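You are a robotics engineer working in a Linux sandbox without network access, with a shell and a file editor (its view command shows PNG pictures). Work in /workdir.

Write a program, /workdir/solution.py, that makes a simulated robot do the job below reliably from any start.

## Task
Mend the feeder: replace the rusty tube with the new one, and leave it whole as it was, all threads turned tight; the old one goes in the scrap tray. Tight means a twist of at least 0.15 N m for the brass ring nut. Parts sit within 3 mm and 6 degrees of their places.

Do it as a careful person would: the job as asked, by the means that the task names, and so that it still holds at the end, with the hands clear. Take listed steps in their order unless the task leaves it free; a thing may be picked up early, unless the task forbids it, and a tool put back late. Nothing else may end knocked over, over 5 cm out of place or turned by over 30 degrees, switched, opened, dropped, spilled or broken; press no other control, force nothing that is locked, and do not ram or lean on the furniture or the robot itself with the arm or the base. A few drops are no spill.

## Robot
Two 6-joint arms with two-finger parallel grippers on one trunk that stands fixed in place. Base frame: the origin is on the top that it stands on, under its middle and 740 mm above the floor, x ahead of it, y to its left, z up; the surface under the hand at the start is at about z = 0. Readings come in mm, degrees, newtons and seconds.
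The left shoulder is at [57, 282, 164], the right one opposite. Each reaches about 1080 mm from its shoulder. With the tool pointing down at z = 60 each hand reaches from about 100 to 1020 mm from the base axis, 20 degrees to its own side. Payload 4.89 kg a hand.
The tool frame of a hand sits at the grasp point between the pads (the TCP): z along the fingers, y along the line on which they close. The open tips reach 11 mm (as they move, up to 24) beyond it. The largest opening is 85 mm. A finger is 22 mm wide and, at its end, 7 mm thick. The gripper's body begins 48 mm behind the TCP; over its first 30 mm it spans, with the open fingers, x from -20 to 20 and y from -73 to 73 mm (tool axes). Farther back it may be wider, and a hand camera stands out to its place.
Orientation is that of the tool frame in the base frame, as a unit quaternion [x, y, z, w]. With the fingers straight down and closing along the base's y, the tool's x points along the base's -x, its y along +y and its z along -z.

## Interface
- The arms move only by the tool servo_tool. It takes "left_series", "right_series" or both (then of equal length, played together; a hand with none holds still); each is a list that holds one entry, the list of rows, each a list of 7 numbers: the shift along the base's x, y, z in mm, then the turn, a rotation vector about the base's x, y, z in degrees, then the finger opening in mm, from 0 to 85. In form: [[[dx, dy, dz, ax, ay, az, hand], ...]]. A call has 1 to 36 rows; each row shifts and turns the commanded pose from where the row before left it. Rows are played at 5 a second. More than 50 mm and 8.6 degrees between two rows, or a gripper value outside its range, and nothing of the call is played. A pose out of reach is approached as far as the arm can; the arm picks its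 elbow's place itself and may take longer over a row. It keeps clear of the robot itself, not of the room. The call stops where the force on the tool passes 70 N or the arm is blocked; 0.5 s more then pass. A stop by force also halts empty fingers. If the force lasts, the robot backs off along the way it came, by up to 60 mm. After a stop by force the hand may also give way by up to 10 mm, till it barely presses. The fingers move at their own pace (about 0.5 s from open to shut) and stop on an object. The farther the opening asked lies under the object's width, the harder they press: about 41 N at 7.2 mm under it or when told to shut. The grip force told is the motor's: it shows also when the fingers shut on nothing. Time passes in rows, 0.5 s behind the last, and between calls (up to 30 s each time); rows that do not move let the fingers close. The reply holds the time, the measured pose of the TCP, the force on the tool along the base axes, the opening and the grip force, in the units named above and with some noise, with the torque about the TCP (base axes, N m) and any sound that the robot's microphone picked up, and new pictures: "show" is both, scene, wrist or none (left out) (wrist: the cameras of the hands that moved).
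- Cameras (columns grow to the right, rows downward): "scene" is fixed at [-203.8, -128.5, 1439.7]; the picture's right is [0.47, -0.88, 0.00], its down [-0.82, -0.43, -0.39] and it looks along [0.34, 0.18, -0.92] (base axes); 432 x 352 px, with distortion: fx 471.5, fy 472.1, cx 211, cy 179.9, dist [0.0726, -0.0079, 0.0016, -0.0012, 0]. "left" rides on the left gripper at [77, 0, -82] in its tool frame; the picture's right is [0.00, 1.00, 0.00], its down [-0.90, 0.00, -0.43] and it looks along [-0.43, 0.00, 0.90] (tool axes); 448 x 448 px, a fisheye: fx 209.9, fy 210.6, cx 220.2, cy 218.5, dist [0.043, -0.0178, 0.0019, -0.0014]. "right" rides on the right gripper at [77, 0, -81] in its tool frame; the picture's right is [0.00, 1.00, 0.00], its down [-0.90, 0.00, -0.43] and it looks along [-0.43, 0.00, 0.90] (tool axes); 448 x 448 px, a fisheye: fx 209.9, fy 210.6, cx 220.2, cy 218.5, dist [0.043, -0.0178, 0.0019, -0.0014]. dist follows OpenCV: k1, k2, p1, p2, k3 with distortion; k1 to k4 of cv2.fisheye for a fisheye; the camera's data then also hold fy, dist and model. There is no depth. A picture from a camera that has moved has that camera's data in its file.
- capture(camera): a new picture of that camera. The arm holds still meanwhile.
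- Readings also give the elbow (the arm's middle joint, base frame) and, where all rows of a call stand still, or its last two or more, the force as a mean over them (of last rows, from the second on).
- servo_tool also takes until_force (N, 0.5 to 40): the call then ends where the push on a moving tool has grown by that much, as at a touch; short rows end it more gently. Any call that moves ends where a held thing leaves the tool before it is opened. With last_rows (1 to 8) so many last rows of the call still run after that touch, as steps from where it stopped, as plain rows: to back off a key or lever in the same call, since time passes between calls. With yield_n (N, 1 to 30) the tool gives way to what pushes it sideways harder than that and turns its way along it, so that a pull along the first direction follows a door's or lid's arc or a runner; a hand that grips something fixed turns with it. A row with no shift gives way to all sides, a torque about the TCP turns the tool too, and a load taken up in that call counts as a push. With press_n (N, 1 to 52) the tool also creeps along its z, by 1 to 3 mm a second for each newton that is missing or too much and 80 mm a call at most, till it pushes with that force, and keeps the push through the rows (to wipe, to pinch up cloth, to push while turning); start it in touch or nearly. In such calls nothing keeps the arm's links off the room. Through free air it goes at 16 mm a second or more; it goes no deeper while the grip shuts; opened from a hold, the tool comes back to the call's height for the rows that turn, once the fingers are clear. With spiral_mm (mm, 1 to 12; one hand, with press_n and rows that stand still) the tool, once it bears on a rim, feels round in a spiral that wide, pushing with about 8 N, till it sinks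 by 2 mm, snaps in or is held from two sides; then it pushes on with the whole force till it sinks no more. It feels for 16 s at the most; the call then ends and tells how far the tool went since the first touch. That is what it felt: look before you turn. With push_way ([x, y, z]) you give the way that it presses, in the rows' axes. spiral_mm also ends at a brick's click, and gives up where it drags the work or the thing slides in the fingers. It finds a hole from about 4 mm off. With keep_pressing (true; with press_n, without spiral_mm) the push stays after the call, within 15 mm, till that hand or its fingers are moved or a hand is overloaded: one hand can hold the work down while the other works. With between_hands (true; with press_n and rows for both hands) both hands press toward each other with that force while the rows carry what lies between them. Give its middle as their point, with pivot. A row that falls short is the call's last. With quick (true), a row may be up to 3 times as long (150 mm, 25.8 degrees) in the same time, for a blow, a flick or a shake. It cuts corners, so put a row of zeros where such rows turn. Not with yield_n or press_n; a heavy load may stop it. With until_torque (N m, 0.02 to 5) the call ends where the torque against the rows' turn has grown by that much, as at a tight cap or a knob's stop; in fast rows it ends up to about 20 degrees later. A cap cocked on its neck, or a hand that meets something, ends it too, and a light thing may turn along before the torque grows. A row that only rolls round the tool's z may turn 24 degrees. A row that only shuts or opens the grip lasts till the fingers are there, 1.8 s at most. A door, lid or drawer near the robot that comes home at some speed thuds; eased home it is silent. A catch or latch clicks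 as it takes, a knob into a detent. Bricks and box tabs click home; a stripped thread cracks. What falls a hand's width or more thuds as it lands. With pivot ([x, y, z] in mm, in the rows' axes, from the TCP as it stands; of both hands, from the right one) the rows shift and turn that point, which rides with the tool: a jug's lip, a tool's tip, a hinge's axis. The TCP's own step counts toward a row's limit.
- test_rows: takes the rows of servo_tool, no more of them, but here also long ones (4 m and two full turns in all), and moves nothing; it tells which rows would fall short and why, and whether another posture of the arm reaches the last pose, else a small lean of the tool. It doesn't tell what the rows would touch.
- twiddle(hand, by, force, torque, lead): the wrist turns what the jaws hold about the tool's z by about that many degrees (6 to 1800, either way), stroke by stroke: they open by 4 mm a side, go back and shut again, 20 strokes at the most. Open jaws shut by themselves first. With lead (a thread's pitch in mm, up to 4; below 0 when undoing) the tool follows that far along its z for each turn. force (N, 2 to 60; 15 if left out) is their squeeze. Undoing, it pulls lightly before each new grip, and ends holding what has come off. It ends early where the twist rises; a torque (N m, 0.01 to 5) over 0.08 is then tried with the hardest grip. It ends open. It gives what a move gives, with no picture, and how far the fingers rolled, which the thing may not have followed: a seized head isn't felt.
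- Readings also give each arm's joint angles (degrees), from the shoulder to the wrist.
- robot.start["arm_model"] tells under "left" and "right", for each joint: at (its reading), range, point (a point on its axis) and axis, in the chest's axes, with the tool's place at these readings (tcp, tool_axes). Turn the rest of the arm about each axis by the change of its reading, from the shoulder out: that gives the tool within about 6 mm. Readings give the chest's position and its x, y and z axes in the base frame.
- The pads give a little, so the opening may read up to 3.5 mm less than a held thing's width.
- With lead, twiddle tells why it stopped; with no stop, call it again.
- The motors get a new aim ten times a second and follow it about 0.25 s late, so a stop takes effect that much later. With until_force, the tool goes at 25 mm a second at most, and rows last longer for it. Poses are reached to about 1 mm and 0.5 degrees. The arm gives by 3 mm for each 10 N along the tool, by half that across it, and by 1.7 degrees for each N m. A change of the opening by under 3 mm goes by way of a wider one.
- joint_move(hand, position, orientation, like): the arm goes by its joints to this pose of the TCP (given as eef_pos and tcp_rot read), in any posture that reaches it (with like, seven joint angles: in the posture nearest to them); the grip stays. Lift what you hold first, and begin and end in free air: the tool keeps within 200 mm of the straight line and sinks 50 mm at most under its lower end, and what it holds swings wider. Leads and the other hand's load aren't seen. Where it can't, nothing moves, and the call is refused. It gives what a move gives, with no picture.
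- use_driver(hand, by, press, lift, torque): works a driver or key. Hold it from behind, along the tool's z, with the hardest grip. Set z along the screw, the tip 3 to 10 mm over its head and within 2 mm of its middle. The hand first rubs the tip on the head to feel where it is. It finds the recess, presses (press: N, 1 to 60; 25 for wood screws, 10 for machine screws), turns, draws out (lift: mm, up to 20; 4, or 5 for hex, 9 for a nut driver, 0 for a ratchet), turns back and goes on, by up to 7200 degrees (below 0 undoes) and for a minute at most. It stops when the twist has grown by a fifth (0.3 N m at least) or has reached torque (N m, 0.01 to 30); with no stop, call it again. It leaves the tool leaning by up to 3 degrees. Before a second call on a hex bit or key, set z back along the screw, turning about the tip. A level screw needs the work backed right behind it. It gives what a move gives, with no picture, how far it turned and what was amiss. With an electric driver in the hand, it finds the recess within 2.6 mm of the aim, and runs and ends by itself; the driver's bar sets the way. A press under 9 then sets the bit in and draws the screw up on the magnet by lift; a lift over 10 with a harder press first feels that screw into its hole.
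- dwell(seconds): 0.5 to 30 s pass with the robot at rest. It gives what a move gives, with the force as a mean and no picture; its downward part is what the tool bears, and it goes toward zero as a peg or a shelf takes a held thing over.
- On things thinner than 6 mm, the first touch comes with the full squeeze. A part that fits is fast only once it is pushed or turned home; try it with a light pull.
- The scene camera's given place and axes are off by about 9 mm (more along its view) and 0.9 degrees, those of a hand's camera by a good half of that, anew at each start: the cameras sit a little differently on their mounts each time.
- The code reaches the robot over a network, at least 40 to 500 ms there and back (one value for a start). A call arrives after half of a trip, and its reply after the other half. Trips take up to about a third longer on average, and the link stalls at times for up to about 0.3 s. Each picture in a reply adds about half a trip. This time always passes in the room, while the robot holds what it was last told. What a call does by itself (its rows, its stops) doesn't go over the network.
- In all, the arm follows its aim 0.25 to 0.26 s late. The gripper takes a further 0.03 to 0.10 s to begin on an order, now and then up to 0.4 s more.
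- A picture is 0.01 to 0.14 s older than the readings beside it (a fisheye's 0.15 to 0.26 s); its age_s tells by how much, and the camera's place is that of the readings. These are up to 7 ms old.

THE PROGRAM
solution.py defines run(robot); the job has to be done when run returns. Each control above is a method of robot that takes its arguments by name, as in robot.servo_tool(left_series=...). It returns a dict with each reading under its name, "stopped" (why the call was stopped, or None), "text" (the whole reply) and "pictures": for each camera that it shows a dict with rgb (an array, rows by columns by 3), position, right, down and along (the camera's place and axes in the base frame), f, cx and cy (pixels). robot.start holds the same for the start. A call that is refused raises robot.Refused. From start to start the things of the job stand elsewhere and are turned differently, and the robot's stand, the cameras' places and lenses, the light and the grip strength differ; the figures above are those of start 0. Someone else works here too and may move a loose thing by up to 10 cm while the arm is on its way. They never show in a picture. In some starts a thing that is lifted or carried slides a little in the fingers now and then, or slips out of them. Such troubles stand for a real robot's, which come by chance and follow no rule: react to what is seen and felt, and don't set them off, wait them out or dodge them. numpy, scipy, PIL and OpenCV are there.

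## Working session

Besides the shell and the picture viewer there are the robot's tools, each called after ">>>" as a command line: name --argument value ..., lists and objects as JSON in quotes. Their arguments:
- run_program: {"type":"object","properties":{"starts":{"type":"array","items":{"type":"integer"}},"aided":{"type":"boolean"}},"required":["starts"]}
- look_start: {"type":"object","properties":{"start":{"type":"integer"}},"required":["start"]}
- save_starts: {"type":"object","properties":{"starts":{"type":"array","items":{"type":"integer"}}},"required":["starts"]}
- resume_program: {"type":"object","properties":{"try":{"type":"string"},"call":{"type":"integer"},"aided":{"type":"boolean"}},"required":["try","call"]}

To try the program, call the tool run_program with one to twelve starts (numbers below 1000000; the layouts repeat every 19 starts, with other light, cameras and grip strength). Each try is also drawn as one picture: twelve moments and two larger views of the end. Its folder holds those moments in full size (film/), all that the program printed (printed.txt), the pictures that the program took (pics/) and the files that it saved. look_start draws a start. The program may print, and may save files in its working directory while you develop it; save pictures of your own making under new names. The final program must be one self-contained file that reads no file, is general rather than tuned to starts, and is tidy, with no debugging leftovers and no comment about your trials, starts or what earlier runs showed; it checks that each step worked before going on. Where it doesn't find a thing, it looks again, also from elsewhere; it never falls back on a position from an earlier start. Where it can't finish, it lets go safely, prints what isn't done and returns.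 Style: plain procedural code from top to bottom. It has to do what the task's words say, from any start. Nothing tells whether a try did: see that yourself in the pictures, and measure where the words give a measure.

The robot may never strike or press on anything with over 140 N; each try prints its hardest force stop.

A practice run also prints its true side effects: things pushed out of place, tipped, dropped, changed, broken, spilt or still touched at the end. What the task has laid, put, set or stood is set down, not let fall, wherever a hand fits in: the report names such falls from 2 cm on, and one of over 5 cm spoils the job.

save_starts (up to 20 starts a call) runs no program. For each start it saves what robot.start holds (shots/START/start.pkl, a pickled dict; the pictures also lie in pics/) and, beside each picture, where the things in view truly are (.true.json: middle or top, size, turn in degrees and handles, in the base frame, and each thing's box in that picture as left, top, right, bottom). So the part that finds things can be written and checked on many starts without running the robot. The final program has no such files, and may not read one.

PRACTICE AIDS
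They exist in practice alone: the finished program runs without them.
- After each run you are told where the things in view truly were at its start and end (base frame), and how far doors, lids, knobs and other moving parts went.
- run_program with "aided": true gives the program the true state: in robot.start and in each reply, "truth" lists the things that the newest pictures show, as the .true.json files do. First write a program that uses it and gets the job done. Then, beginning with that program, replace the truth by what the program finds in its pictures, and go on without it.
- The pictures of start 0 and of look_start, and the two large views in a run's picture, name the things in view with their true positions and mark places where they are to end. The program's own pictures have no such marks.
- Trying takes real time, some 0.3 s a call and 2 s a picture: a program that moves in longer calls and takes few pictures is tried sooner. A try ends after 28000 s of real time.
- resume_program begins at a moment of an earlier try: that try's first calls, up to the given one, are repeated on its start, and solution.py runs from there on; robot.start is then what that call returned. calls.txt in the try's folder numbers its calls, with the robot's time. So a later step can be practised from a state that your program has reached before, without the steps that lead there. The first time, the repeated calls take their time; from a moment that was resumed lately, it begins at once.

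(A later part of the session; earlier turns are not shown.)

>>> run_program --starts '[1,2,3,4,5,6,7,8,9,10,11,12]' --aided true

```text
start 1: the program ran to its end; ended at 669 s after 451 calls; force stops 0; side effects: none; picture: runs/011_start1/film.png
truly, at the start (base frame, mm): new tube middle [156.0, 138.0, 69.0], turned -129.0 degrees; feeder roof middle [225.0, 20.0, 155.0], turned -90.0 degrees; red rain cap middle [225.0, 20.0, 178.0], turned -90.0 degrees; brass ring nut middle [225.0, 20.0, 206.0], turned -90.0 degrees; rusty tube middle [225.0, 20.0, 81.0], turned -90.0 degrees; scrap tray top [225.0, -158.0, 16.0], turned -90.0 degrees; leaflet middle [592.0, 426.0, 145.0], turned -90.0 degrees; nut feeder job board middle [421.0, 200.0, 11.0], turned -90.0 degrees
truly, at the end (base frame, mm): new tube middle [224.0, 21.0, 81.0], turned -128.0 degrees; feeder roof middle [224.0, 20.0, 155.0], turned -90.0 degrees; red rain cap middle [224.0, 20.0, 178.0], turned -89.0 degrees; brass ring nut middle [225.0, 20.0, 206.0], turned -139.0 degrees; rusty tube middle [226.0, -157.0, 73.0], turned -90.0 degrees; scrap tray top [225.0, -158.0, 16.0], turned -90.0 degrees; feeder foot middle [225.0, 20.0, 103.0], turned -90.0 degrees; scrap tray middle [225.0, -158.0, 27.0], turned -90.0 degrees
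!! 663.9 None ['left hand out of reach, approached as far as the arm can: row 4 (row 4: joint 6 at its end (1 is at the shoulder); short by 1.0 mm and 5.0 degrees)']
Stopped: the nut is not between the fingers. Not done: screw on the nut.
t 669.3

start 2: the program ran to its end; ended at 283 s after 223 calls; force stops 0; side effects: none; picture: runs/011_start2/film.png
truly, at the start (base frame, mm): new tube middle [207.0, 227.0, 69.0], turned 70.0 degrees; feeder roof middle [225.0, -30.0, 155.0], turned -90.0 degrees; red rain cap middle [225.0, -30.0, 178.0], turned -90.0 degrees; brass ring nut middle [225.0, -30.0, 206.0], turned -90.0 degrees; rusty tube middle [225.0, -30.0, 81.0], turned -90.0 degrees; scrap tray top [225.0, -208.0, 16.0], turned -90.0 degrees; leaflet middle [592.0, 376.0, 145.0], turned -90.0 degrees; nut feeder job board middle [421.0, 150.0, 11.0], turned -90.0 degrees
truly, at the end (base frame, mm): new tube middle [207.0, 227.0, 69.0], turned 70.0 degrees; black collar middle [387.0, 1.0, 22.0], turned -90.0 degrees; feeder roof middle [514.0, -81.0, 29.0], turned -90.0 degrees; red rain cap middle [385.0, -81.0, 18.0], turned -90.0 degrees; brass ring nut middle [384.0, -150.0, 34.0], turned -90.0 degrees; rusty tube middle [225.0, -30.0, 81.0], turned -90.0 degrees; scrap tray top [225.0, -208.0, 16.0], turned -90.0 degrees; leaflet middle [592.0, 376.0, 145.0], turned -90.0 degrees; nut feeder job board middle [421.0, 150.0, 11.0], turned -90.0 degrees
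Stopped: the tray is nowhere to be seen. Not done: put the old tube in the tray, put on the new tube, put on the collar, put on the roof, put on the cap, screw on the nut.
t 282.7

start 3: the program ran to its end; ended at 702 s after 447 calls; force stops 0; side effects: none; picture: runs/011_start3/film.png
truly, at the start (base frame, mm): new tube middle [272.0, 240.0, 69.0], turned -30.0 degrees; feeder roof middle [225.0, 20.0, 155.0], turned -90.0 degrees; red rain cap middle [225.0, 20.0, 178.0], turned -90.0 degrees; brass ring nut middle [225.0, 20.0, 206.0], turned -90.0 degrees; rusty tube middle [225.0, 20.0, 81.0], turned -90.0 degrees; scrap tray top [225.0, -158.0, 16.0], turned -90.0 degrees; leaflet middle [592.0, 426.0, 145.0], turned -90.0 degrees; nut feeder job board middle [421.0, 200.0, 11.0], turned -90.0 degrees
truly, at the end (base frame, mm): new tube middle [226.0, 20.0, 81.0], turned -29.0 degrees; feeder roof middle [226.0, 20.0, 155.0], turned -88.0 degrees; red rain cap middle [226.0, 20.0, 178.0], turned -88.0 degrees; brass ring nut middle [225.0, 20.0, 206.0], turned 37.0 degrees; rusty tube middle [224.0, -156.0, 73.0], turned -90.0 degrees; scrap tray top [225.0, -158.0, 16.0], turned -90.0 degrees; feeder foot middle [225.0, 20.0, 103.0], turned -90.0 degrees; scrap tray middle [225.0, -158.0, 27.0], turned -90.0 degrees
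!! 696.5 None ['left hand out of reach, approached as far as the arm can: row 5 (row 5: joint 6 at its end (1 is at the shoulder); short by 1.0 mm and 22.0 degrees)']
Stopped: the nut is not between the fingers. Not done: screw on the nut.
t 701.9

start 4: the program ran to its end; ended at 266 s after 219 calls; force stops 0; side effects: none; picture: runs/011_start4/film.png
truly, at the start (base frame, mm): new tube middle [171.0, 187.0, 69.0], turned -7.0 degrees; feeder roof middle [225.0, -30.0, 155.0], turned -90.0 degrees; red rain cap middle [225.0, -30.0, 178.0], turned -90.0 degrees; brass ring nut middle [225.0, -30.0, 206.0], turned -90.0 degrees; rusty tube middle [225.0, -30.0, 81.0], turned -90.0 degrees; scrap tray top [225.0, -208.0, 16.0], turned -90.0 degrees; nut feeder job board middle [421.0, 150.0, 11.0], turned -90.0 degrees; leaflet middle [592.0, 376.0, 145.0], turned -90.0 degrees
truly, at the end (base frame, mm): new tube middle [171.0, 187.0, 69.0], turned -7.0 degrees; black collar middle [385.0, 1.0, 22.0], turned -90.0 degrees; feeder roof middle [515.0, -81.0, 29.0], turned -90.0 degrees; red rain cap middle [386.0, -79.0, 18.0], turned -90.0 degrees; brass ring nut middle [385.0, -150.0, 34.0], turned -90.0 degrees; rusty tube middle [225.0, -30.0, 81.0], turned -90.0 degrees; scrap tray top [225.0, -208.0, 16.0], turned -90.0 degrees; leaflet middle [592.0, 376.0, 145.0], turned -90.0 degrees; nut feeder job board middle [421.0, 150.0, 11.0], turned -90.0 degrees
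Stopped: the tray is nowhere to be seen. Not done: put the old tube in the tray, put on the new tube, put on the collar, put on the roof, put on the cap, screw on the nut.
t 265.8

start 5: the program ran to its end; ended at 571 s after 428 calls; force stops 0; side effects: none; picture: runs/011_start5/film.png
truly, at the start (base frame, mm): new tube middle [242.0, 335.0, 69.0], turned -49.0 degrees; feeder roof middle [225.0, 70.0, 155.0], turned -90.0 degrees; red rain cap middle [225.0, 70.0, 178.0], turned -90.0 degrees; brass ring nut middle [225.0, 70.0, 206.0], turned -90.0 degrees; rusty tube middle [225.0, 70.0, 81.0], turned -90.0 degrees; scrap tray top [225.0, -108.0, 16.0], turned -90.0 degrees; leaflet middle [592.0, 476.0, 145.0], turned -90.0 degrees; nut feeder job board middle [421.0, 250.0, 11.0], turned -90.0 degrees
truly, at the end (base frame, mm): new tube middle [334.0, 349.0, 69.0], turned -90.0 degrees; black collar middle [386.0, 98.0, 22.0], turned -91.0 degrees; feeder roof middle [514.0, 19.0, 29.0], turned -89.0 degrees; red rain cap middle [385.0, 20.0, 18.0], turned -90.0 degrees; brass ring nut middle [385.0, -51.0, 34.0], turned 90.0 degrees; rusty tube middle [225.0, -104.0, 73.0], turned -90.0 degrees; scrap tray top [225.0, -108.0, 16.0], turned -90.0 degrees; nut feeder job board middle [421.0, 250.0, 11.0], turned -90.0 degrees; leaflet middle [599.0, 480.0, 145.0], turned -89.0 degrees
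!! 308.1 stopped in row 6 (left hand): the held thing left the tool; the commanded pose is now the measured one ['heard: thud']
Stopped: the new tube does not go on. Not done: put on the new tube, put on the collar, put on the roof, put on the cap, screw on the nut.
t 571.1

start 6: the program ran to its end; ended at 297 s after 234 calls; force stops 0; side effects: nf rusty was dropped, not set down; picture: runs/011_start6/film.png
truly, at the start (base frame, mm): new tube middle [275.0, 209.0, 69.0], turned -144.0 degrees; feeder roof middle [225.0, 20.0, 155.0], turned -90.0 degrees; red rain cap middle [225.0, 20.0, 178.0], turned -90.0 degrees; brass ring nut middle [225.0, 20.0, 206.0], turned -90.0 degrees; rusty tube middle [225.0, 20.0, 81.0], turned -90.0 degrees; scrap tray top [225.0, -158.0, 16.0], turned -90.0 degrees; nut feeder job board middle [421.0, 200.0, 11.0], turned -90.0 degrees
truly, at the end (base frame, mm): new tube middle [275.0, 209.0, 69.0], turned -144.0 degrees; black collar middle [385.0, 48.0, 22.0], turned -85.0 degrees; feeder roof middle [516.0, -27.0, 29.0], turned -90.0 degrees; red rain cap middle [387.0, -30.0, 18.0], turned -90.0 degrees; brass ring nut middle [384.0, -101.0, 34.0], turned 90.0 degrees; rusty tube middle [16.0, -99.0, 27.0], turned -41.0 degrees; scrap tray top [225.0, -158.0, 16.0], turned -90.0 degrees; nut feeder job board middle [421.0, 200.0, 11.0], turned -90.0 degrees; leaflet middle [592.0, 426.0, 145.0], turned -90.0 degrees
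!! 268.1 stopped in row 5 (left hand): the held thing left the tool; the commanded pose is now the measured one ['heard: thud']
Stopped: the old tube is nowhere to be seen. Not done: put the old tube in the tray, put on the new tube, put on the collar, put on the roof, put on the cap, screw on the nut.
t 296.9

start 7: the program ran to its end; ended at 184 s after 121 calls; force stops 0; side effects: none; picture: runs/011_start7/film.png
truly, at the start (base frame, mm): new tube middle [258.0, 159.0, 69.0], turned 137.0 degrees; feeder roof middle [225.0, 20.0, 155.0], turned -90.0 degrees; red rain cap middle [225.0, 20.0, 178.0], turned -90.0 degrees; brass ring nut middle [225.0, 20.0, 206.0], turned -90.0 degrees; rusty tube middle [225.0, 20.0, 81.0], turned -90.0 degrees; scrap tray top [225.0, -158.0, 16.0], turned -90.0 degrees; leaflet middle [592.0, 426.0, 145.0], turned -90.0 degrees; nut feeder job board middle [421.0, 200.0, 11.0], turned -90.0 degrees
truly, at the end (base frame, mm): new tube middle [258.0, 159.0, 69.0], turned 137.0 degrees; feeder roof middle [225.0, 20.0, 155.0], turned -90.0 degrees; red rain cap middle [225.0, 20.0, 178.0], turned -90.0 degrees; brass ring nut middle [379.0, -96.0, 34.0], turned -83.0 degrees; rusty tube middle [225.0, 20.0, 81.0], turned -90.0 degrees; scrap tray top [225.0, -158.0, 16.0], turned -90.0 degrees; scrap tray middle [225.0, -158.0, 27.0], turned -90.0 degrees; feeder foot middle [224.0, 20.0, 103.0], turned -90.0 degrees
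!! 180.1 None ['heard: thud']
Stopped: . Not done: unscrew the nut, take off the cap, take off the roof, take off the collar, put the old tube in the tray, put on the new tube, put on the collar, put on the roof, put on the cap, screw on the nut.
t 183.5

start 8: the program ran to its end; ended at 330 s after 232 calls; force stops 0; side effects: none; picture: runs/011_start8/film.png
truly, at the start (base frame, mm): new tube middle [185.0, 227.0, 69.0], turned -21.0 degrees; feeder roof middle [225.0, 70.0, 155.0], turned -90.0 degrees; red rain cap middle [225.0, 70.0, 178.0], turned -90.0 degrees; brass ring nut middle [225.0, 70.0, 206.0], turned -90.0 degrees; rusty tube middle [225.0, 70.0, 81.0], turned -90.0 degrees; scrap tray top [225.0, -108.0, 16.0], turned -90.0 degrees; nut feeder job board middle [421.0, 250.0, 11.0], turned -90.0 degrees; leaflet middle [592.0, 476.0, 145.0], turned -90.0 degrees
truly, at the end (base frame, mm): new tube middle [185.0, 227.0, 69.0], turned -21.0 degrees; black collar middle [387.0, 101.0, 22.0], turned -90.0 degrees; feeder roof middle [516.0, 20.0, 29.0], turned -89.0 degrees; red rain cap middle [385.0, 20.0, 18.0], turned -90.0 degrees; brass ring nut middle [384.0, -49.0, 34.0], turned -90.0 degrees; rusty tube middle [226.0, 70.0, 81.0], turned -88.0 degrees; scrap tray top [225.0, -108.0, 16.0], turned -90.0 degrees; feeder foot middle [225.0, 70.0, 103.0], turned -90.0 degrees; scrap tray middle [225.0, -108.0, 27.0], turned -90.0 degrees
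!! 291.9 stopped in row 8 (left hand): the held thing left the tool; the commanded pose is now the measured one []
Stopped: the old tube is nowhere to be seen. Not done: put the old tube in the tray, put on the new tube, put on the collar, put on the roof, put on the cap, screw on the nut.
t 329.7

start 9: the program ran to its end; ended at 376 s after 226 calls; force stops 0; side effects: none; picture: runs/011_start9/film.png
truly, at the start (base frame, mm): new tube middle [231.0, 111.0, 69.0], turned 123.0 degrees; feeder roof middle [275.0, -130.0, 155.0], turned -90.0 degrees; red rain cap middle [275.0, -130.0, 178.0], turned -90.0 degrees; brass ring nut middle [275.0, -130.0, 206.0], turned -90.0 degrees; rusty tube middle [275.0, -130.0, 81.0], turned -90.0 degrees; scrap tray top [275.0, -308.0, 16.0], turned -90.0 degrees; nut feeder job board middle [471.0, 50.0, 11.0], turned -90.0 degrees
truly, at the end (base frame, mm): new tube middle [231.0, 111.0, 69.0], turned 123.0 degrees; black collar middle [435.0, -100.0, 22.0], turned -90.0 degrees; feeder roof middle [564.0, -183.0, 29.0], turned -90.0 degrees; red rain cap middle [434.0, -181.0, 18.0], turned -90.0 degrees; brass ring nut middle [434.0, -250.0, 34.0], turned -90.0 degrees; rusty tube middle [275.0, -130.0, 81.0], turned -90.0 degrees; scrap tray top [275.0, -308.0, 16.0], turned -90.0 degrees; leaflet middle [642.0, 276.0, 145.0], turned -90.0 degrees
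Stopped: the tray is nowhere to be seen. Not done: put the old tube in the tray, put on the new tube, put on the collar, put on the roof, put on the cap, screw on the nut.
t 375.7

start 10: the program ran to its end; ended at 602 s after 448 calls; force stops 0; side effects: none; picture: runs/011_start10/film.png
truly, at the start (base frame, mm): new tube middle [229.0, 226.0, 69.0], turned 142.0 degrees; feeder roof middle [225.0, 20.0, 155.0], turned -90.0 degrees; red rain cap middle [225.0, 20.0, 178.0], turned -90.0 degrees; brass ring nut middle [225.0, 20.0, 206.0], turned -90.0 degrees; rusty tube middle [225.0, 20.0, 81.0], turned -90.0 degrees; scrap tray top [225.0, -158.0, 16.0], turned -90.0 degrees; leaflet middle [592.0, 426.0, 145.0], turned -90.0 degrees; nut feeder job board middle [421.0, 200.0, 11.0], turned -90.0 degrees
truly, at the end (base frame, mm): new tube middle [225.0, 21.0, 81.0], turned 142.0 degrees; feeder roof middle [225.0, 20.0, 155.0], turned -89.0 degrees; red rain cap middle [225.0, 20.0, 178.0], turned -91.0 degrees; brass ring nut middle [225.0, 20.0, 206.0], turned 40.0 degrees; rusty tube middle [226.0, -155.0, 73.0], turned -90.0 degrees; scrap tray top [225.0, -158.0, 16.0], turned -90.0 degrees; feeder foot middle [225.0, 20.0, 103.0], turned -90.0 degrees; scrap tray middle [225.0, -158.0, 27.0], turned -90.0 degrees
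!! 596.8 None ['left hand out of reach, approached as far as the arm can: row 4 (row 4: joint 6 at its end (1 is at the shoulder); short by 2.0 mm and 4.0 degrees)']
Stopped: the nut is not between the fingers. Not done: screw on the nut.
t 601.6

start 11: the program ran to its end; ended at 398 s after 276 calls; force stops 0; side effects: none; picture: runs/011_start11/film.png
truly, at the start (base frame, mm): new tube middle [124.0, 84.0, 27.0], turned -93.0 degrees; feeder roof middle [275.0, -130.0, 155.0], turned -90.0 degrees; red rain cap middle [275.0, -130.0, 178.0], turned -90.0 degrees; brass ring nut middle [275.0, -130.0, 206.0], turned -90.0 degrees; rusty tube middle [275.0, -130.0, 81.0], turned -90.0 degrees; scrap tray top [275.0, -308.0, 16.0], turned -90.0 degrees; nut feeder job board middle [471.0, 50.0, 11.0], turned -90.0 degrees
truly, at the end (base frame, mm): new tube middle [124.0, 84.0, 27.0], turned -93.0 degrees; black collar middle [434.0, -98.0, 22.0], turned -90.0 degrees; feeder roof middle [567.0, -180.0, 29.0], turned -90.0 degrees; red rain cap middle [434.0, -180.0, 18.0], turned -90.0 degrees; brass ring nut middle [434.0, -248.0, 34.0], turned -90.0 degrees; rusty tube middle [395.0, 146.0, 69.0], turned -90.0 degrees; scrap tray top [275.0, -308.0, 16.0], turned -90.0 degrees; leaflet middle [642.0, 276.0, 145.0], turned -90.0 degrees; nut feeder job board middle [471.0, 50.0, 11.0], turned -90.0 degrees
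!! 375.9 None ['left hand out of reach, approached as far as the arm can: row 3 (row 3: joint 3 at its end (1 is at the shoulder); short by 22.0 mm and 0.0 degrees)']
!! 377.0 None ['left hand out of reach, approached as far as the arm can: row 1 (row 1: joint 3 at its end (1 is at the shoulder); short by 23.0 mm and 0.0 degrees)']
Stopped: the hand cannot get to [ 481. -307.  332.]. Not done: put the old tube in the tray, put on the new tube, put on the collar, put on the roof, put on the cap, screw on the nut.
t 397.6

start 12: the program ran to its end; ended at 776 s after 518 calls; force stops 0; side effects: none; picture: runs/011_start12/film.png
truly, at the start (base frame, mm): new tube middle [276.0, 255.0, 69.0], turned -141.0 degrees; feeder roof middle [225.0, 20.0, 155.0], turned -90.0 degrees; red rain cap middle [225.0, 20.0, 178.0], turned -90.0 degrees; brass ring nut middle [225.0, 20.0, 206.0], turned -90.0 degrees; rusty tube middle [225.0, 20.0, 81.0], turned -90.0 degrees; scrap tray top [225.0, -158.0, 16.0], turned -90.0 degrees; leaflet middle [592.0, 426.0, 145.0], turned -90.0 degrees; nut feeder job board middle [421.0, 200.0, 11.0], turned -90.0 degrees
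truly, at the end (base frame, mm): new tube middle [224.0, 21.0, 81.0], turned -142.0 degrees; feeder roof middle [224.0, 20.0, 155.0], turned -90.0 degrees; red rain cap middle [224.0, 20.0, 178.0], turned -90.0 degrees; brass ring nut middle [225.0, 20.0, 206.0], turned 39.0 degrees; rusty tube middle [227.0, -156.0, 73.0], turned -90.0 degrees; scrap tray top [225.0, -158.0, 16.0], turned -90.0 degrees; feeder foot middle [225.0, 20.0, 103.0], turned -90.0 degrees; scrap tray middle [225.0, -158.0, 27.0], turned -90.0 degrees
!! 771.1 None ['left hand out of reach, approached as far as the arm can: row 4 (row 4: joint 6 at its end (1 is at the shoulder); short by 1.0 mm and 3.0 degrees)']
Stopped: the nut is not between the fingers. Not done: screw on the nut.
t 776.3
```

```bash
cd /workdir/runs; tail -32 011_start1/log.txt | cut -c1-150; echo; for s in 1 3 10 12; do echo == $s; grep -E "offset_in|feel_for|lower \((2[12][0-9]|-)[^ ]* 3 2\)" 011_start$s/log.txt | cut -c1-130; done
```

```text
 504 c362 feel_for_rod (nut 270) -> True | p (224.6 20.5 229.9) y270 F (-0.4 -1.5 0.6) T 0 g 5.7
 510 c365 twist () -> 0.02 | p (224.8 20.7 229.8) y90 F (1.1 -1.4 1.1) T 0.02 g 5.7
 515 c368 close_on (nut 6 40.1) -> True | p (224.5 20.9 230) y270 F (0.8 -0.4 1) T 0 g 6.1
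 522 c371 twist () -> -0.01 | p (224.5 20.5 229.5) y90 F (0.2 -1.8 5.9) T -0.01 g 6.1
 525 c373 weight () -> 2.3 | p (224.2 21.1 231.6) y90 F (0.2 -0.9 -3.2) T 0.03 g 6.1
 531 c377 close_on (nut 6 40.1) -> True | p (224.4 21.2 229.9) y270 F (-1.3 0.3 0.2) T 0 g 6.0
 538 c380 twist () -> 0.02 | p (224.6 20.8 229.8) y90 F (-0.6 -2.9 1.7) T 0.02 g 6.0
 542 c383 close_on (nut 6 40.1) -> True | p (224.4 21.4 229.1) y270 F (0.8 0.5 1.3) T 0 g 6.2
 549 c386 twist () -> 0.03 | p (224.5 20.7 229) y90 F (0.7 -1.9 2.9) T 0.03 g 6.2
 554 c389 close_on (nut 6 40.1) -> True | p (224.6 21.5 228.8) y270 F (0.9 -0.3 1) T 0.04 g 6.1
 560 c392 twist () -> 0.04 | p (224.5 20 228.4) y90 F (0.5 -2.1 4.7) T 0.04 g 6.1
 566 c395 close_on (nut 6 40.1) -> True | p (224.3 20.8 227.8) y270 F (0.1 -0.1 0.6) T 0.02 g 6.1
 573 c398 twist () -> 0.07 | p (224.2 21.2 227.6) y90 F (1.2 -3.7 3.2) T 0.07 g 6.1
 578 c401 close_on (nut 6 40.1) -> True | p (224.8 20.9 226.8) y270 F (1.8 -0.5 0.1) T -0.01 g 5.8
 584 c404 twist () -> 0.01 | p (224.5 20.2 226.3) y90 F (0.3 -2 2.9) T 0.01 g 5.8
 589 c407 close_on (nut 6 40.1) -> True | p (225 21.1 227.8) y270 F (0 0.3 0.5) T -0.01 g 5.8
 596 c410 twist () -> 0 | p (224.9 20.4 227.3) y90 F (-0.8 -2.6 7.5) T 0 g 5.8
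 601 c413 close_on (nut 6 40.1) -> True | p (224.6 21.1 226.2) y270 F (-0.9 0.9 0.6) T 0.02 g 6.0
 608 c416 twist () -> 0.01 | p (224.5 20.8 225.9) y90 F (0.3 -2.6 2.4) T 0.01 g 6.0
 614 c419 close_on (nut 6 40.1) -> True | p (224.3 21.7 225.1) y270 F (1.6 -0.2 0.2) T -0.03 g 5.8
 620 c422 twist () -> 0.04 | p (224.3 21 225.1) y90 F (0.7 -2.2 1.3) T 0.04 g 5.8
 625 c425 close_on (nut 6 40.1) -> True | p (224.6 21.5 225.8) y270 F (0.5 -0.3 1) T 0 g 6.2
 632 c428 twist () -> 0.01 | p (224.5 20.4 225.3) y90 F (-0.5 -2.1 3.6) T 0.01 g 6.2
 637 c431 close_on (nut 6 40.1) -> True | p (224.1 21.5 225.7) y270 F (1.2 -0.5 0.5) T 0.04 g 5.9
 643 c434 twist () -> 0.06 | p (224.3 20.9 225.2) y90 F (0 -2.2 5.5) T 0.06 g 5.9
 648 c437 close_on (nut 6 40.1) -> True | p (224.6 21.2 224.8) y270 F (-1 0.6 2.6) T -0.01 g 6.2
 653 c440 twist () -> -0.03 | p (224.9 21.1 224.7) y234 F (0.6 0.6 -0.3) T -0.03 g 6.2
 656 c442 twist () -> -0.04 | p (225.1 20.8 224.5) y231 F (1.6 -1.7 0.4) T -0.04 g 6.2
 658 c444 twist () -> -0.14 | p (225.3 20.7 224.5) y225 F (1 0.5 0.5) T -0.14 g 6.2
 661 c446 twist () -> -0.13 | p (225.4 20.6 224.5) y221 F (0.2 0.8 -0.3) T -0.13 g 6.2
 662 c448   !! None ['left hand out of reach, approached as far as the arm can: row 4 (row 4: joint 6 at its end (1 is at the shoulder); short by 1.0 
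 666 c449 close_on (nut 6 40.1) -> False | p (225.8 21.2 224.6) y306 F (-0.7 -1.7 0.5) T 0 g 33.7

== 1
 370 c256 offset_in_hand (collar) -> (1.4 0.55 0.01) | p (223.3 20.6 245.2) y90 F (-0.6 0.1 -0.3) T -0.04 g 58.0
 380 c264 lower (214.1 3 2) -> False | p (224 18.4 213.5) y90 F (0.4 0.7 -0.4) T 0.04 g 57.9
 380 c264 feel_for_rod (collar 90) -> True | p (224 18.4 213.5) y90 F (0.4 0.7 -0.4) T 0.04 g 57.9
 412 c290 offset_in_hand (roof) -> (0.06 0.22 -0) | p (225.5 18.8 269.1) y90 F (-0.1 -0.1 -0.9) T 0 g 24.6
 424 c299 lower (222.3 3 2) -> False | p (223.7 19.7 222) y90 F (0.3 0.3 0.5) T -0.02 g 24.6
 424 c299 feel_for_rod (roof 90) -> True | p (223.7 19.7 222) y90 F (0.3 0.3 0.5) T -0.02 g 24.6
 454 c325 offset_in_hand (cap) -> (-1.7 0.49 -0) | p (224.5 20.1 243.5) y90 F (-0.5 0 -0.2) T -0.03 g 26.4
 465 c334 lower (211.9 3 2) -> False | p (224.4 21.2 212.7) y90 F (-0.1 -1.2 0.4) T 0.03 g 26.4
 465 c334 feel_for_rod (cap 90) -> True | p (224.4 21.2 212.7) y90 F (-0.1 -1.2 0.4) T 0.03 g 26.4
 494 c358 offset_in_hand (nut) -> (0.8 0.21 0) | p (225.1 18.9 260.1) y90 F (-1 0.1 -1) T 0 g 5.7
 504 c362 lower (226.6 3 2) -> True | p (224.6 20.5 229.9) y270 F (-0.4 -1.5 0.6) T 0 g 5.7
 504 c362 feel_for_rod (nut 270) -> True | p (224.6 20.5 229.9) y270 F (-0.4 -1.5 0.6) T 0 g 5.7
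== 3
 395 c260 offset_in_hand (collar) -> (1.36 0.53 0.01) | p (225.2 23.7 246.6) y90 F (0.4 1.2 -0.7) T -0.03 g 58.2
 402 c264 lower (214.8 3 2) -> False | p (224.1 19.4 215.7) y90 F (0 -0.2 -1) T 0.01 g 58.2
 402 c264 feel_for_rod (collar 90) -> True | p (224.1 19.4 215.7) y90 F (0 -0.2 -1) T 0.01 g 58.2
 439 c293 offset_in_hand (roof) -> (0.26 -0.11 -0) | p (225.2 21.1 268.7) y90 F (0.1 0.5 -0.8) T 0.02 g 24.7
 445 c296 lower (222.6 3 2) -> False | p (225.9 20.9 223.2) y90 F (-0.2 -0.1 -0.2) T 0 g 24.7
 445 c296 feel_for_rod (roof 90) -> True | p (225.9 20.9 223.2) y90 F (-0.2 -0.1 -0.2) T 0 g 24.7
 477 c322 offset_in_hand (cap) -> (-0.64 0.42 -0) | p (228.1 20.3 243.6) y90 F (-0.7 -0.4 -0.9) T 0 g 26.3
 486 c328 lower (212.1 3 2) -> False | p (223.8 22.2 212.9) y90 F (1.5 -0.8 0.2) T 0.01 g 26.3
 486 c328 feel_for_rod (cap 90) -> True | p (223.8 22.2 212.9) y90 F (1.5 -0.8 0.2) T 0.01 g 26.3
 516 c352 offset_in_hand (nut) -> (-0.09 0.67 0) | p (225.5 18.4 257.1) y90 F (-0.1 -0.1 0.4) T 0.01 g 6.1
 529 c358 lower (225 3 2) -> True | p (225.4 19.7 228.7) y270 F (-1.1 0.1 -0.9) T 0 g 6.1
 529 c358 feel_for_rod (nut 270) -> True | p (225.4 19.7 228.7) y270 F (-1.1 0.1 -0.9) T 0 g 6.1
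== 10
 336 c256 offset_in_hand (collar) -> (1.01 0.84 0) | p (224.7 21 247.7) y90 F (0.4 0.5 -1.8) T 0.01 g 57.8
 343 c262 lower (215.9 3 2) -> False | p (224.1 19.6 216) y90 F (0.1 0.1 -0.1) T 0.01 g 57.8
 343 c262 feel_for_rod (collar 90) -> True | p (224.1 19.6 216) y90 F (0.1 0.1 -0.1) T 0.01 g 57.8
 369 c286 offset_in_hand (roof) -> (0 0.07 -0) | p (224 20.3 268.2) y90 F (0.4 -0.1 -0.4) T -0.02 g 25.1
 380 c295 lower (222.5 3 2) -> False | p (224.3 20.6 221.3) y90 F (-0.3 -0.9 -1.4) T -0.03 g 25.1
 380 c295 feel_for_rod (roof 90) -> True | p (224.3 20.6 221.3) y90 F (-0.3 -0.9 -1.4) T -0.03 g 25.1
 408 c324 offset_in_hand (cap) -> (-0.64 0.69 -0) | p (224.1 19.7 244) y90 F (0.5 -0.5 -0.5) T -0.01 g 26.3
 416 c331 lower (211.4 3 2) -> False | p (224.1 20.8 211.3) y90 F (0.5 0.3 0.5) T -0.01 g 26.3
 416 c331 feel_for_rod (cap 90) -> True | p (224.1 20.8 211.3) y90 F (0.5 0.3 0.5) T -0.01 g 26.3
 442 c356 offset_in_hand (nut) -> (-1.16 0.33 -0) | p (224.6 20.4 259.4) y90 F (0.7 0 0.5) T 0 g 6.2
 451 c359 lower (226.7 3 2) -> True | p (225.1 20.2 230.1) y270 F (0.3 0.7 -0.5) T 0.02 g 6.2
 451 c359 feel_for_rod (nut 270) -> True | p (225.1 20.2 230.1) y270 F (0.3 0.7 -0.5) T 0.02 g 6.2
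== 12
 386 c257 offset_in_hand (collar) -> (0.79 0.47 0) | p (223.5 20.4 243.4) y90 F (0.4 0 -1.2) T 0.03 g 57.9
 395 c263 lower (214.2 3 2) -> False | p (224.5 19.6 213.6) y90 F (-0.1 1 -0.2) T 0.02 g 57.9
 395 c263 feel_for_rod (collar 90) -> True | p (224.5 19.6 213.6) y90 F (-0.1 1 -0.2) T 0.02 g 57.9
 432 c292 offset_in_hand (roof) -> (-0.41 0.6 -0) | p (223 19.9 271.7) y90 F (0 0.5 -0.1) T 0 g 24.6
 439 c296 lower (223.6 3 2) -> False | p (224.8 20.8 222.9) y90 F (-0.6 -1.2 0.4) T 0 g 24.6
 439 c296 feel_for_rod (roof 90) -> True | p (224.8 20.8 222.9) y90 F (-0.6 -1.2 0.4) T 0 g 24.6
 471 c322 offset_in_hand (cap) -> (-0.07 0.52 -0) | p (224 20.4 247.2) y90 F (0.5 0.2 -0.9) T -0.03 g 26.2
 476 c325 lower (213.2 3 2) -> False | p (225.2 20.7 212.4) y90 F (0.5 -0.1 -0.5) T 0.02 g 26.2
 476 c325 feel_for_rod (cap 90) -> True | p (225.2 20.7 212.4) y90 F (0.5 -0.1 -0.5) T 0.02 g 26.2
 507 c350 offset_in_hand (nut) -> (0.81 0.79 0) | p (225.4 19.3 252.7) y90 F (0.1 -0.4 -0.1) T -0.02 g 6.2
 520 c357 lower (222.2 3 2) -> True | p (224.7 20.8 228) y270 F (-0.5 0.3 -0.4) T 0.02 g 6.2
 525 c361 lower (222.2 3 2) -> True | p (225.5 20 228.1) y270 F (0.2 -0.4 -2.4) T 0.03 g 6.2
 534 c369 lower (222.2 3 2) -> True | p (225.4 20.9 228) y270 F (-0.9 -0.8 -0.8) T 0.04 g 6.2
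 538 c372 lower (222.2 3 2) -> True | p (225 21.3 228.3) y270 F (0.8 -1 1.2) T 0 g 6.2
 547 c380 lower (222.2 3 2) -> True | p (226.6 22.4 230.9) y270 F (-0.5 0.2 0.3) T -0.01 g 6.2
 550 c382 lower (222.2 3 2) -> True | p (226.6 19.8 230.8) y270 F (-0.1 0.7 0) T -0.01 g 6.2
 554 c385 lower (222.2 3 2) -> True | p (226.4 22.4 230.6) y270 F (0.1 -0.5 0) T 0.01 g 6.2
 564 c393 lower (222.2 3 2) -> True | p (225.3 20.8 228.1) y270 F (-0.7 -0.7 -0.3) T 0.01 g 6.2
 570 c398 lower (222.2 3 2) -> True | p (226 21.1 228) y270 F (-1.2 -1.5 -0.5) T 0 g 6.2
 575 c402 lower (222.2 3 2) -> True | p (224.8 21.9 228.1) y270 F (-0.3 -0.3 -0.4) T -0.02 g 6.2
 583 c410 lower (222.2 3 2) -> True | p (227.5 20.7 231) y270 F (0.1 -0.6 0.2) T 0.02 g 6.2
 592 c418 lower (222.2 3 2) -> True | p (222.6 18.9 231) y270 F (-0.7 -0.2 1.1) T 0.02 g 6.2
 597 c421 lower (222.2 3 2) -> True | p (224.6 20.7 228.1) y270 F (-0.1 -1.3 0.7) T 0 g 6.2
 606 c429 lower (222.2 3 2) -> True | p (224.2 21 227.9) y270 F (1.6 0.4 -0.1) T 0.02 g 6.2
 606 c429 feel_for_rod (nut 270) -> True | p (224.2 21 227.9) y270 F (1.6 0.4 -0.1) T 0.02 g 6.2
```

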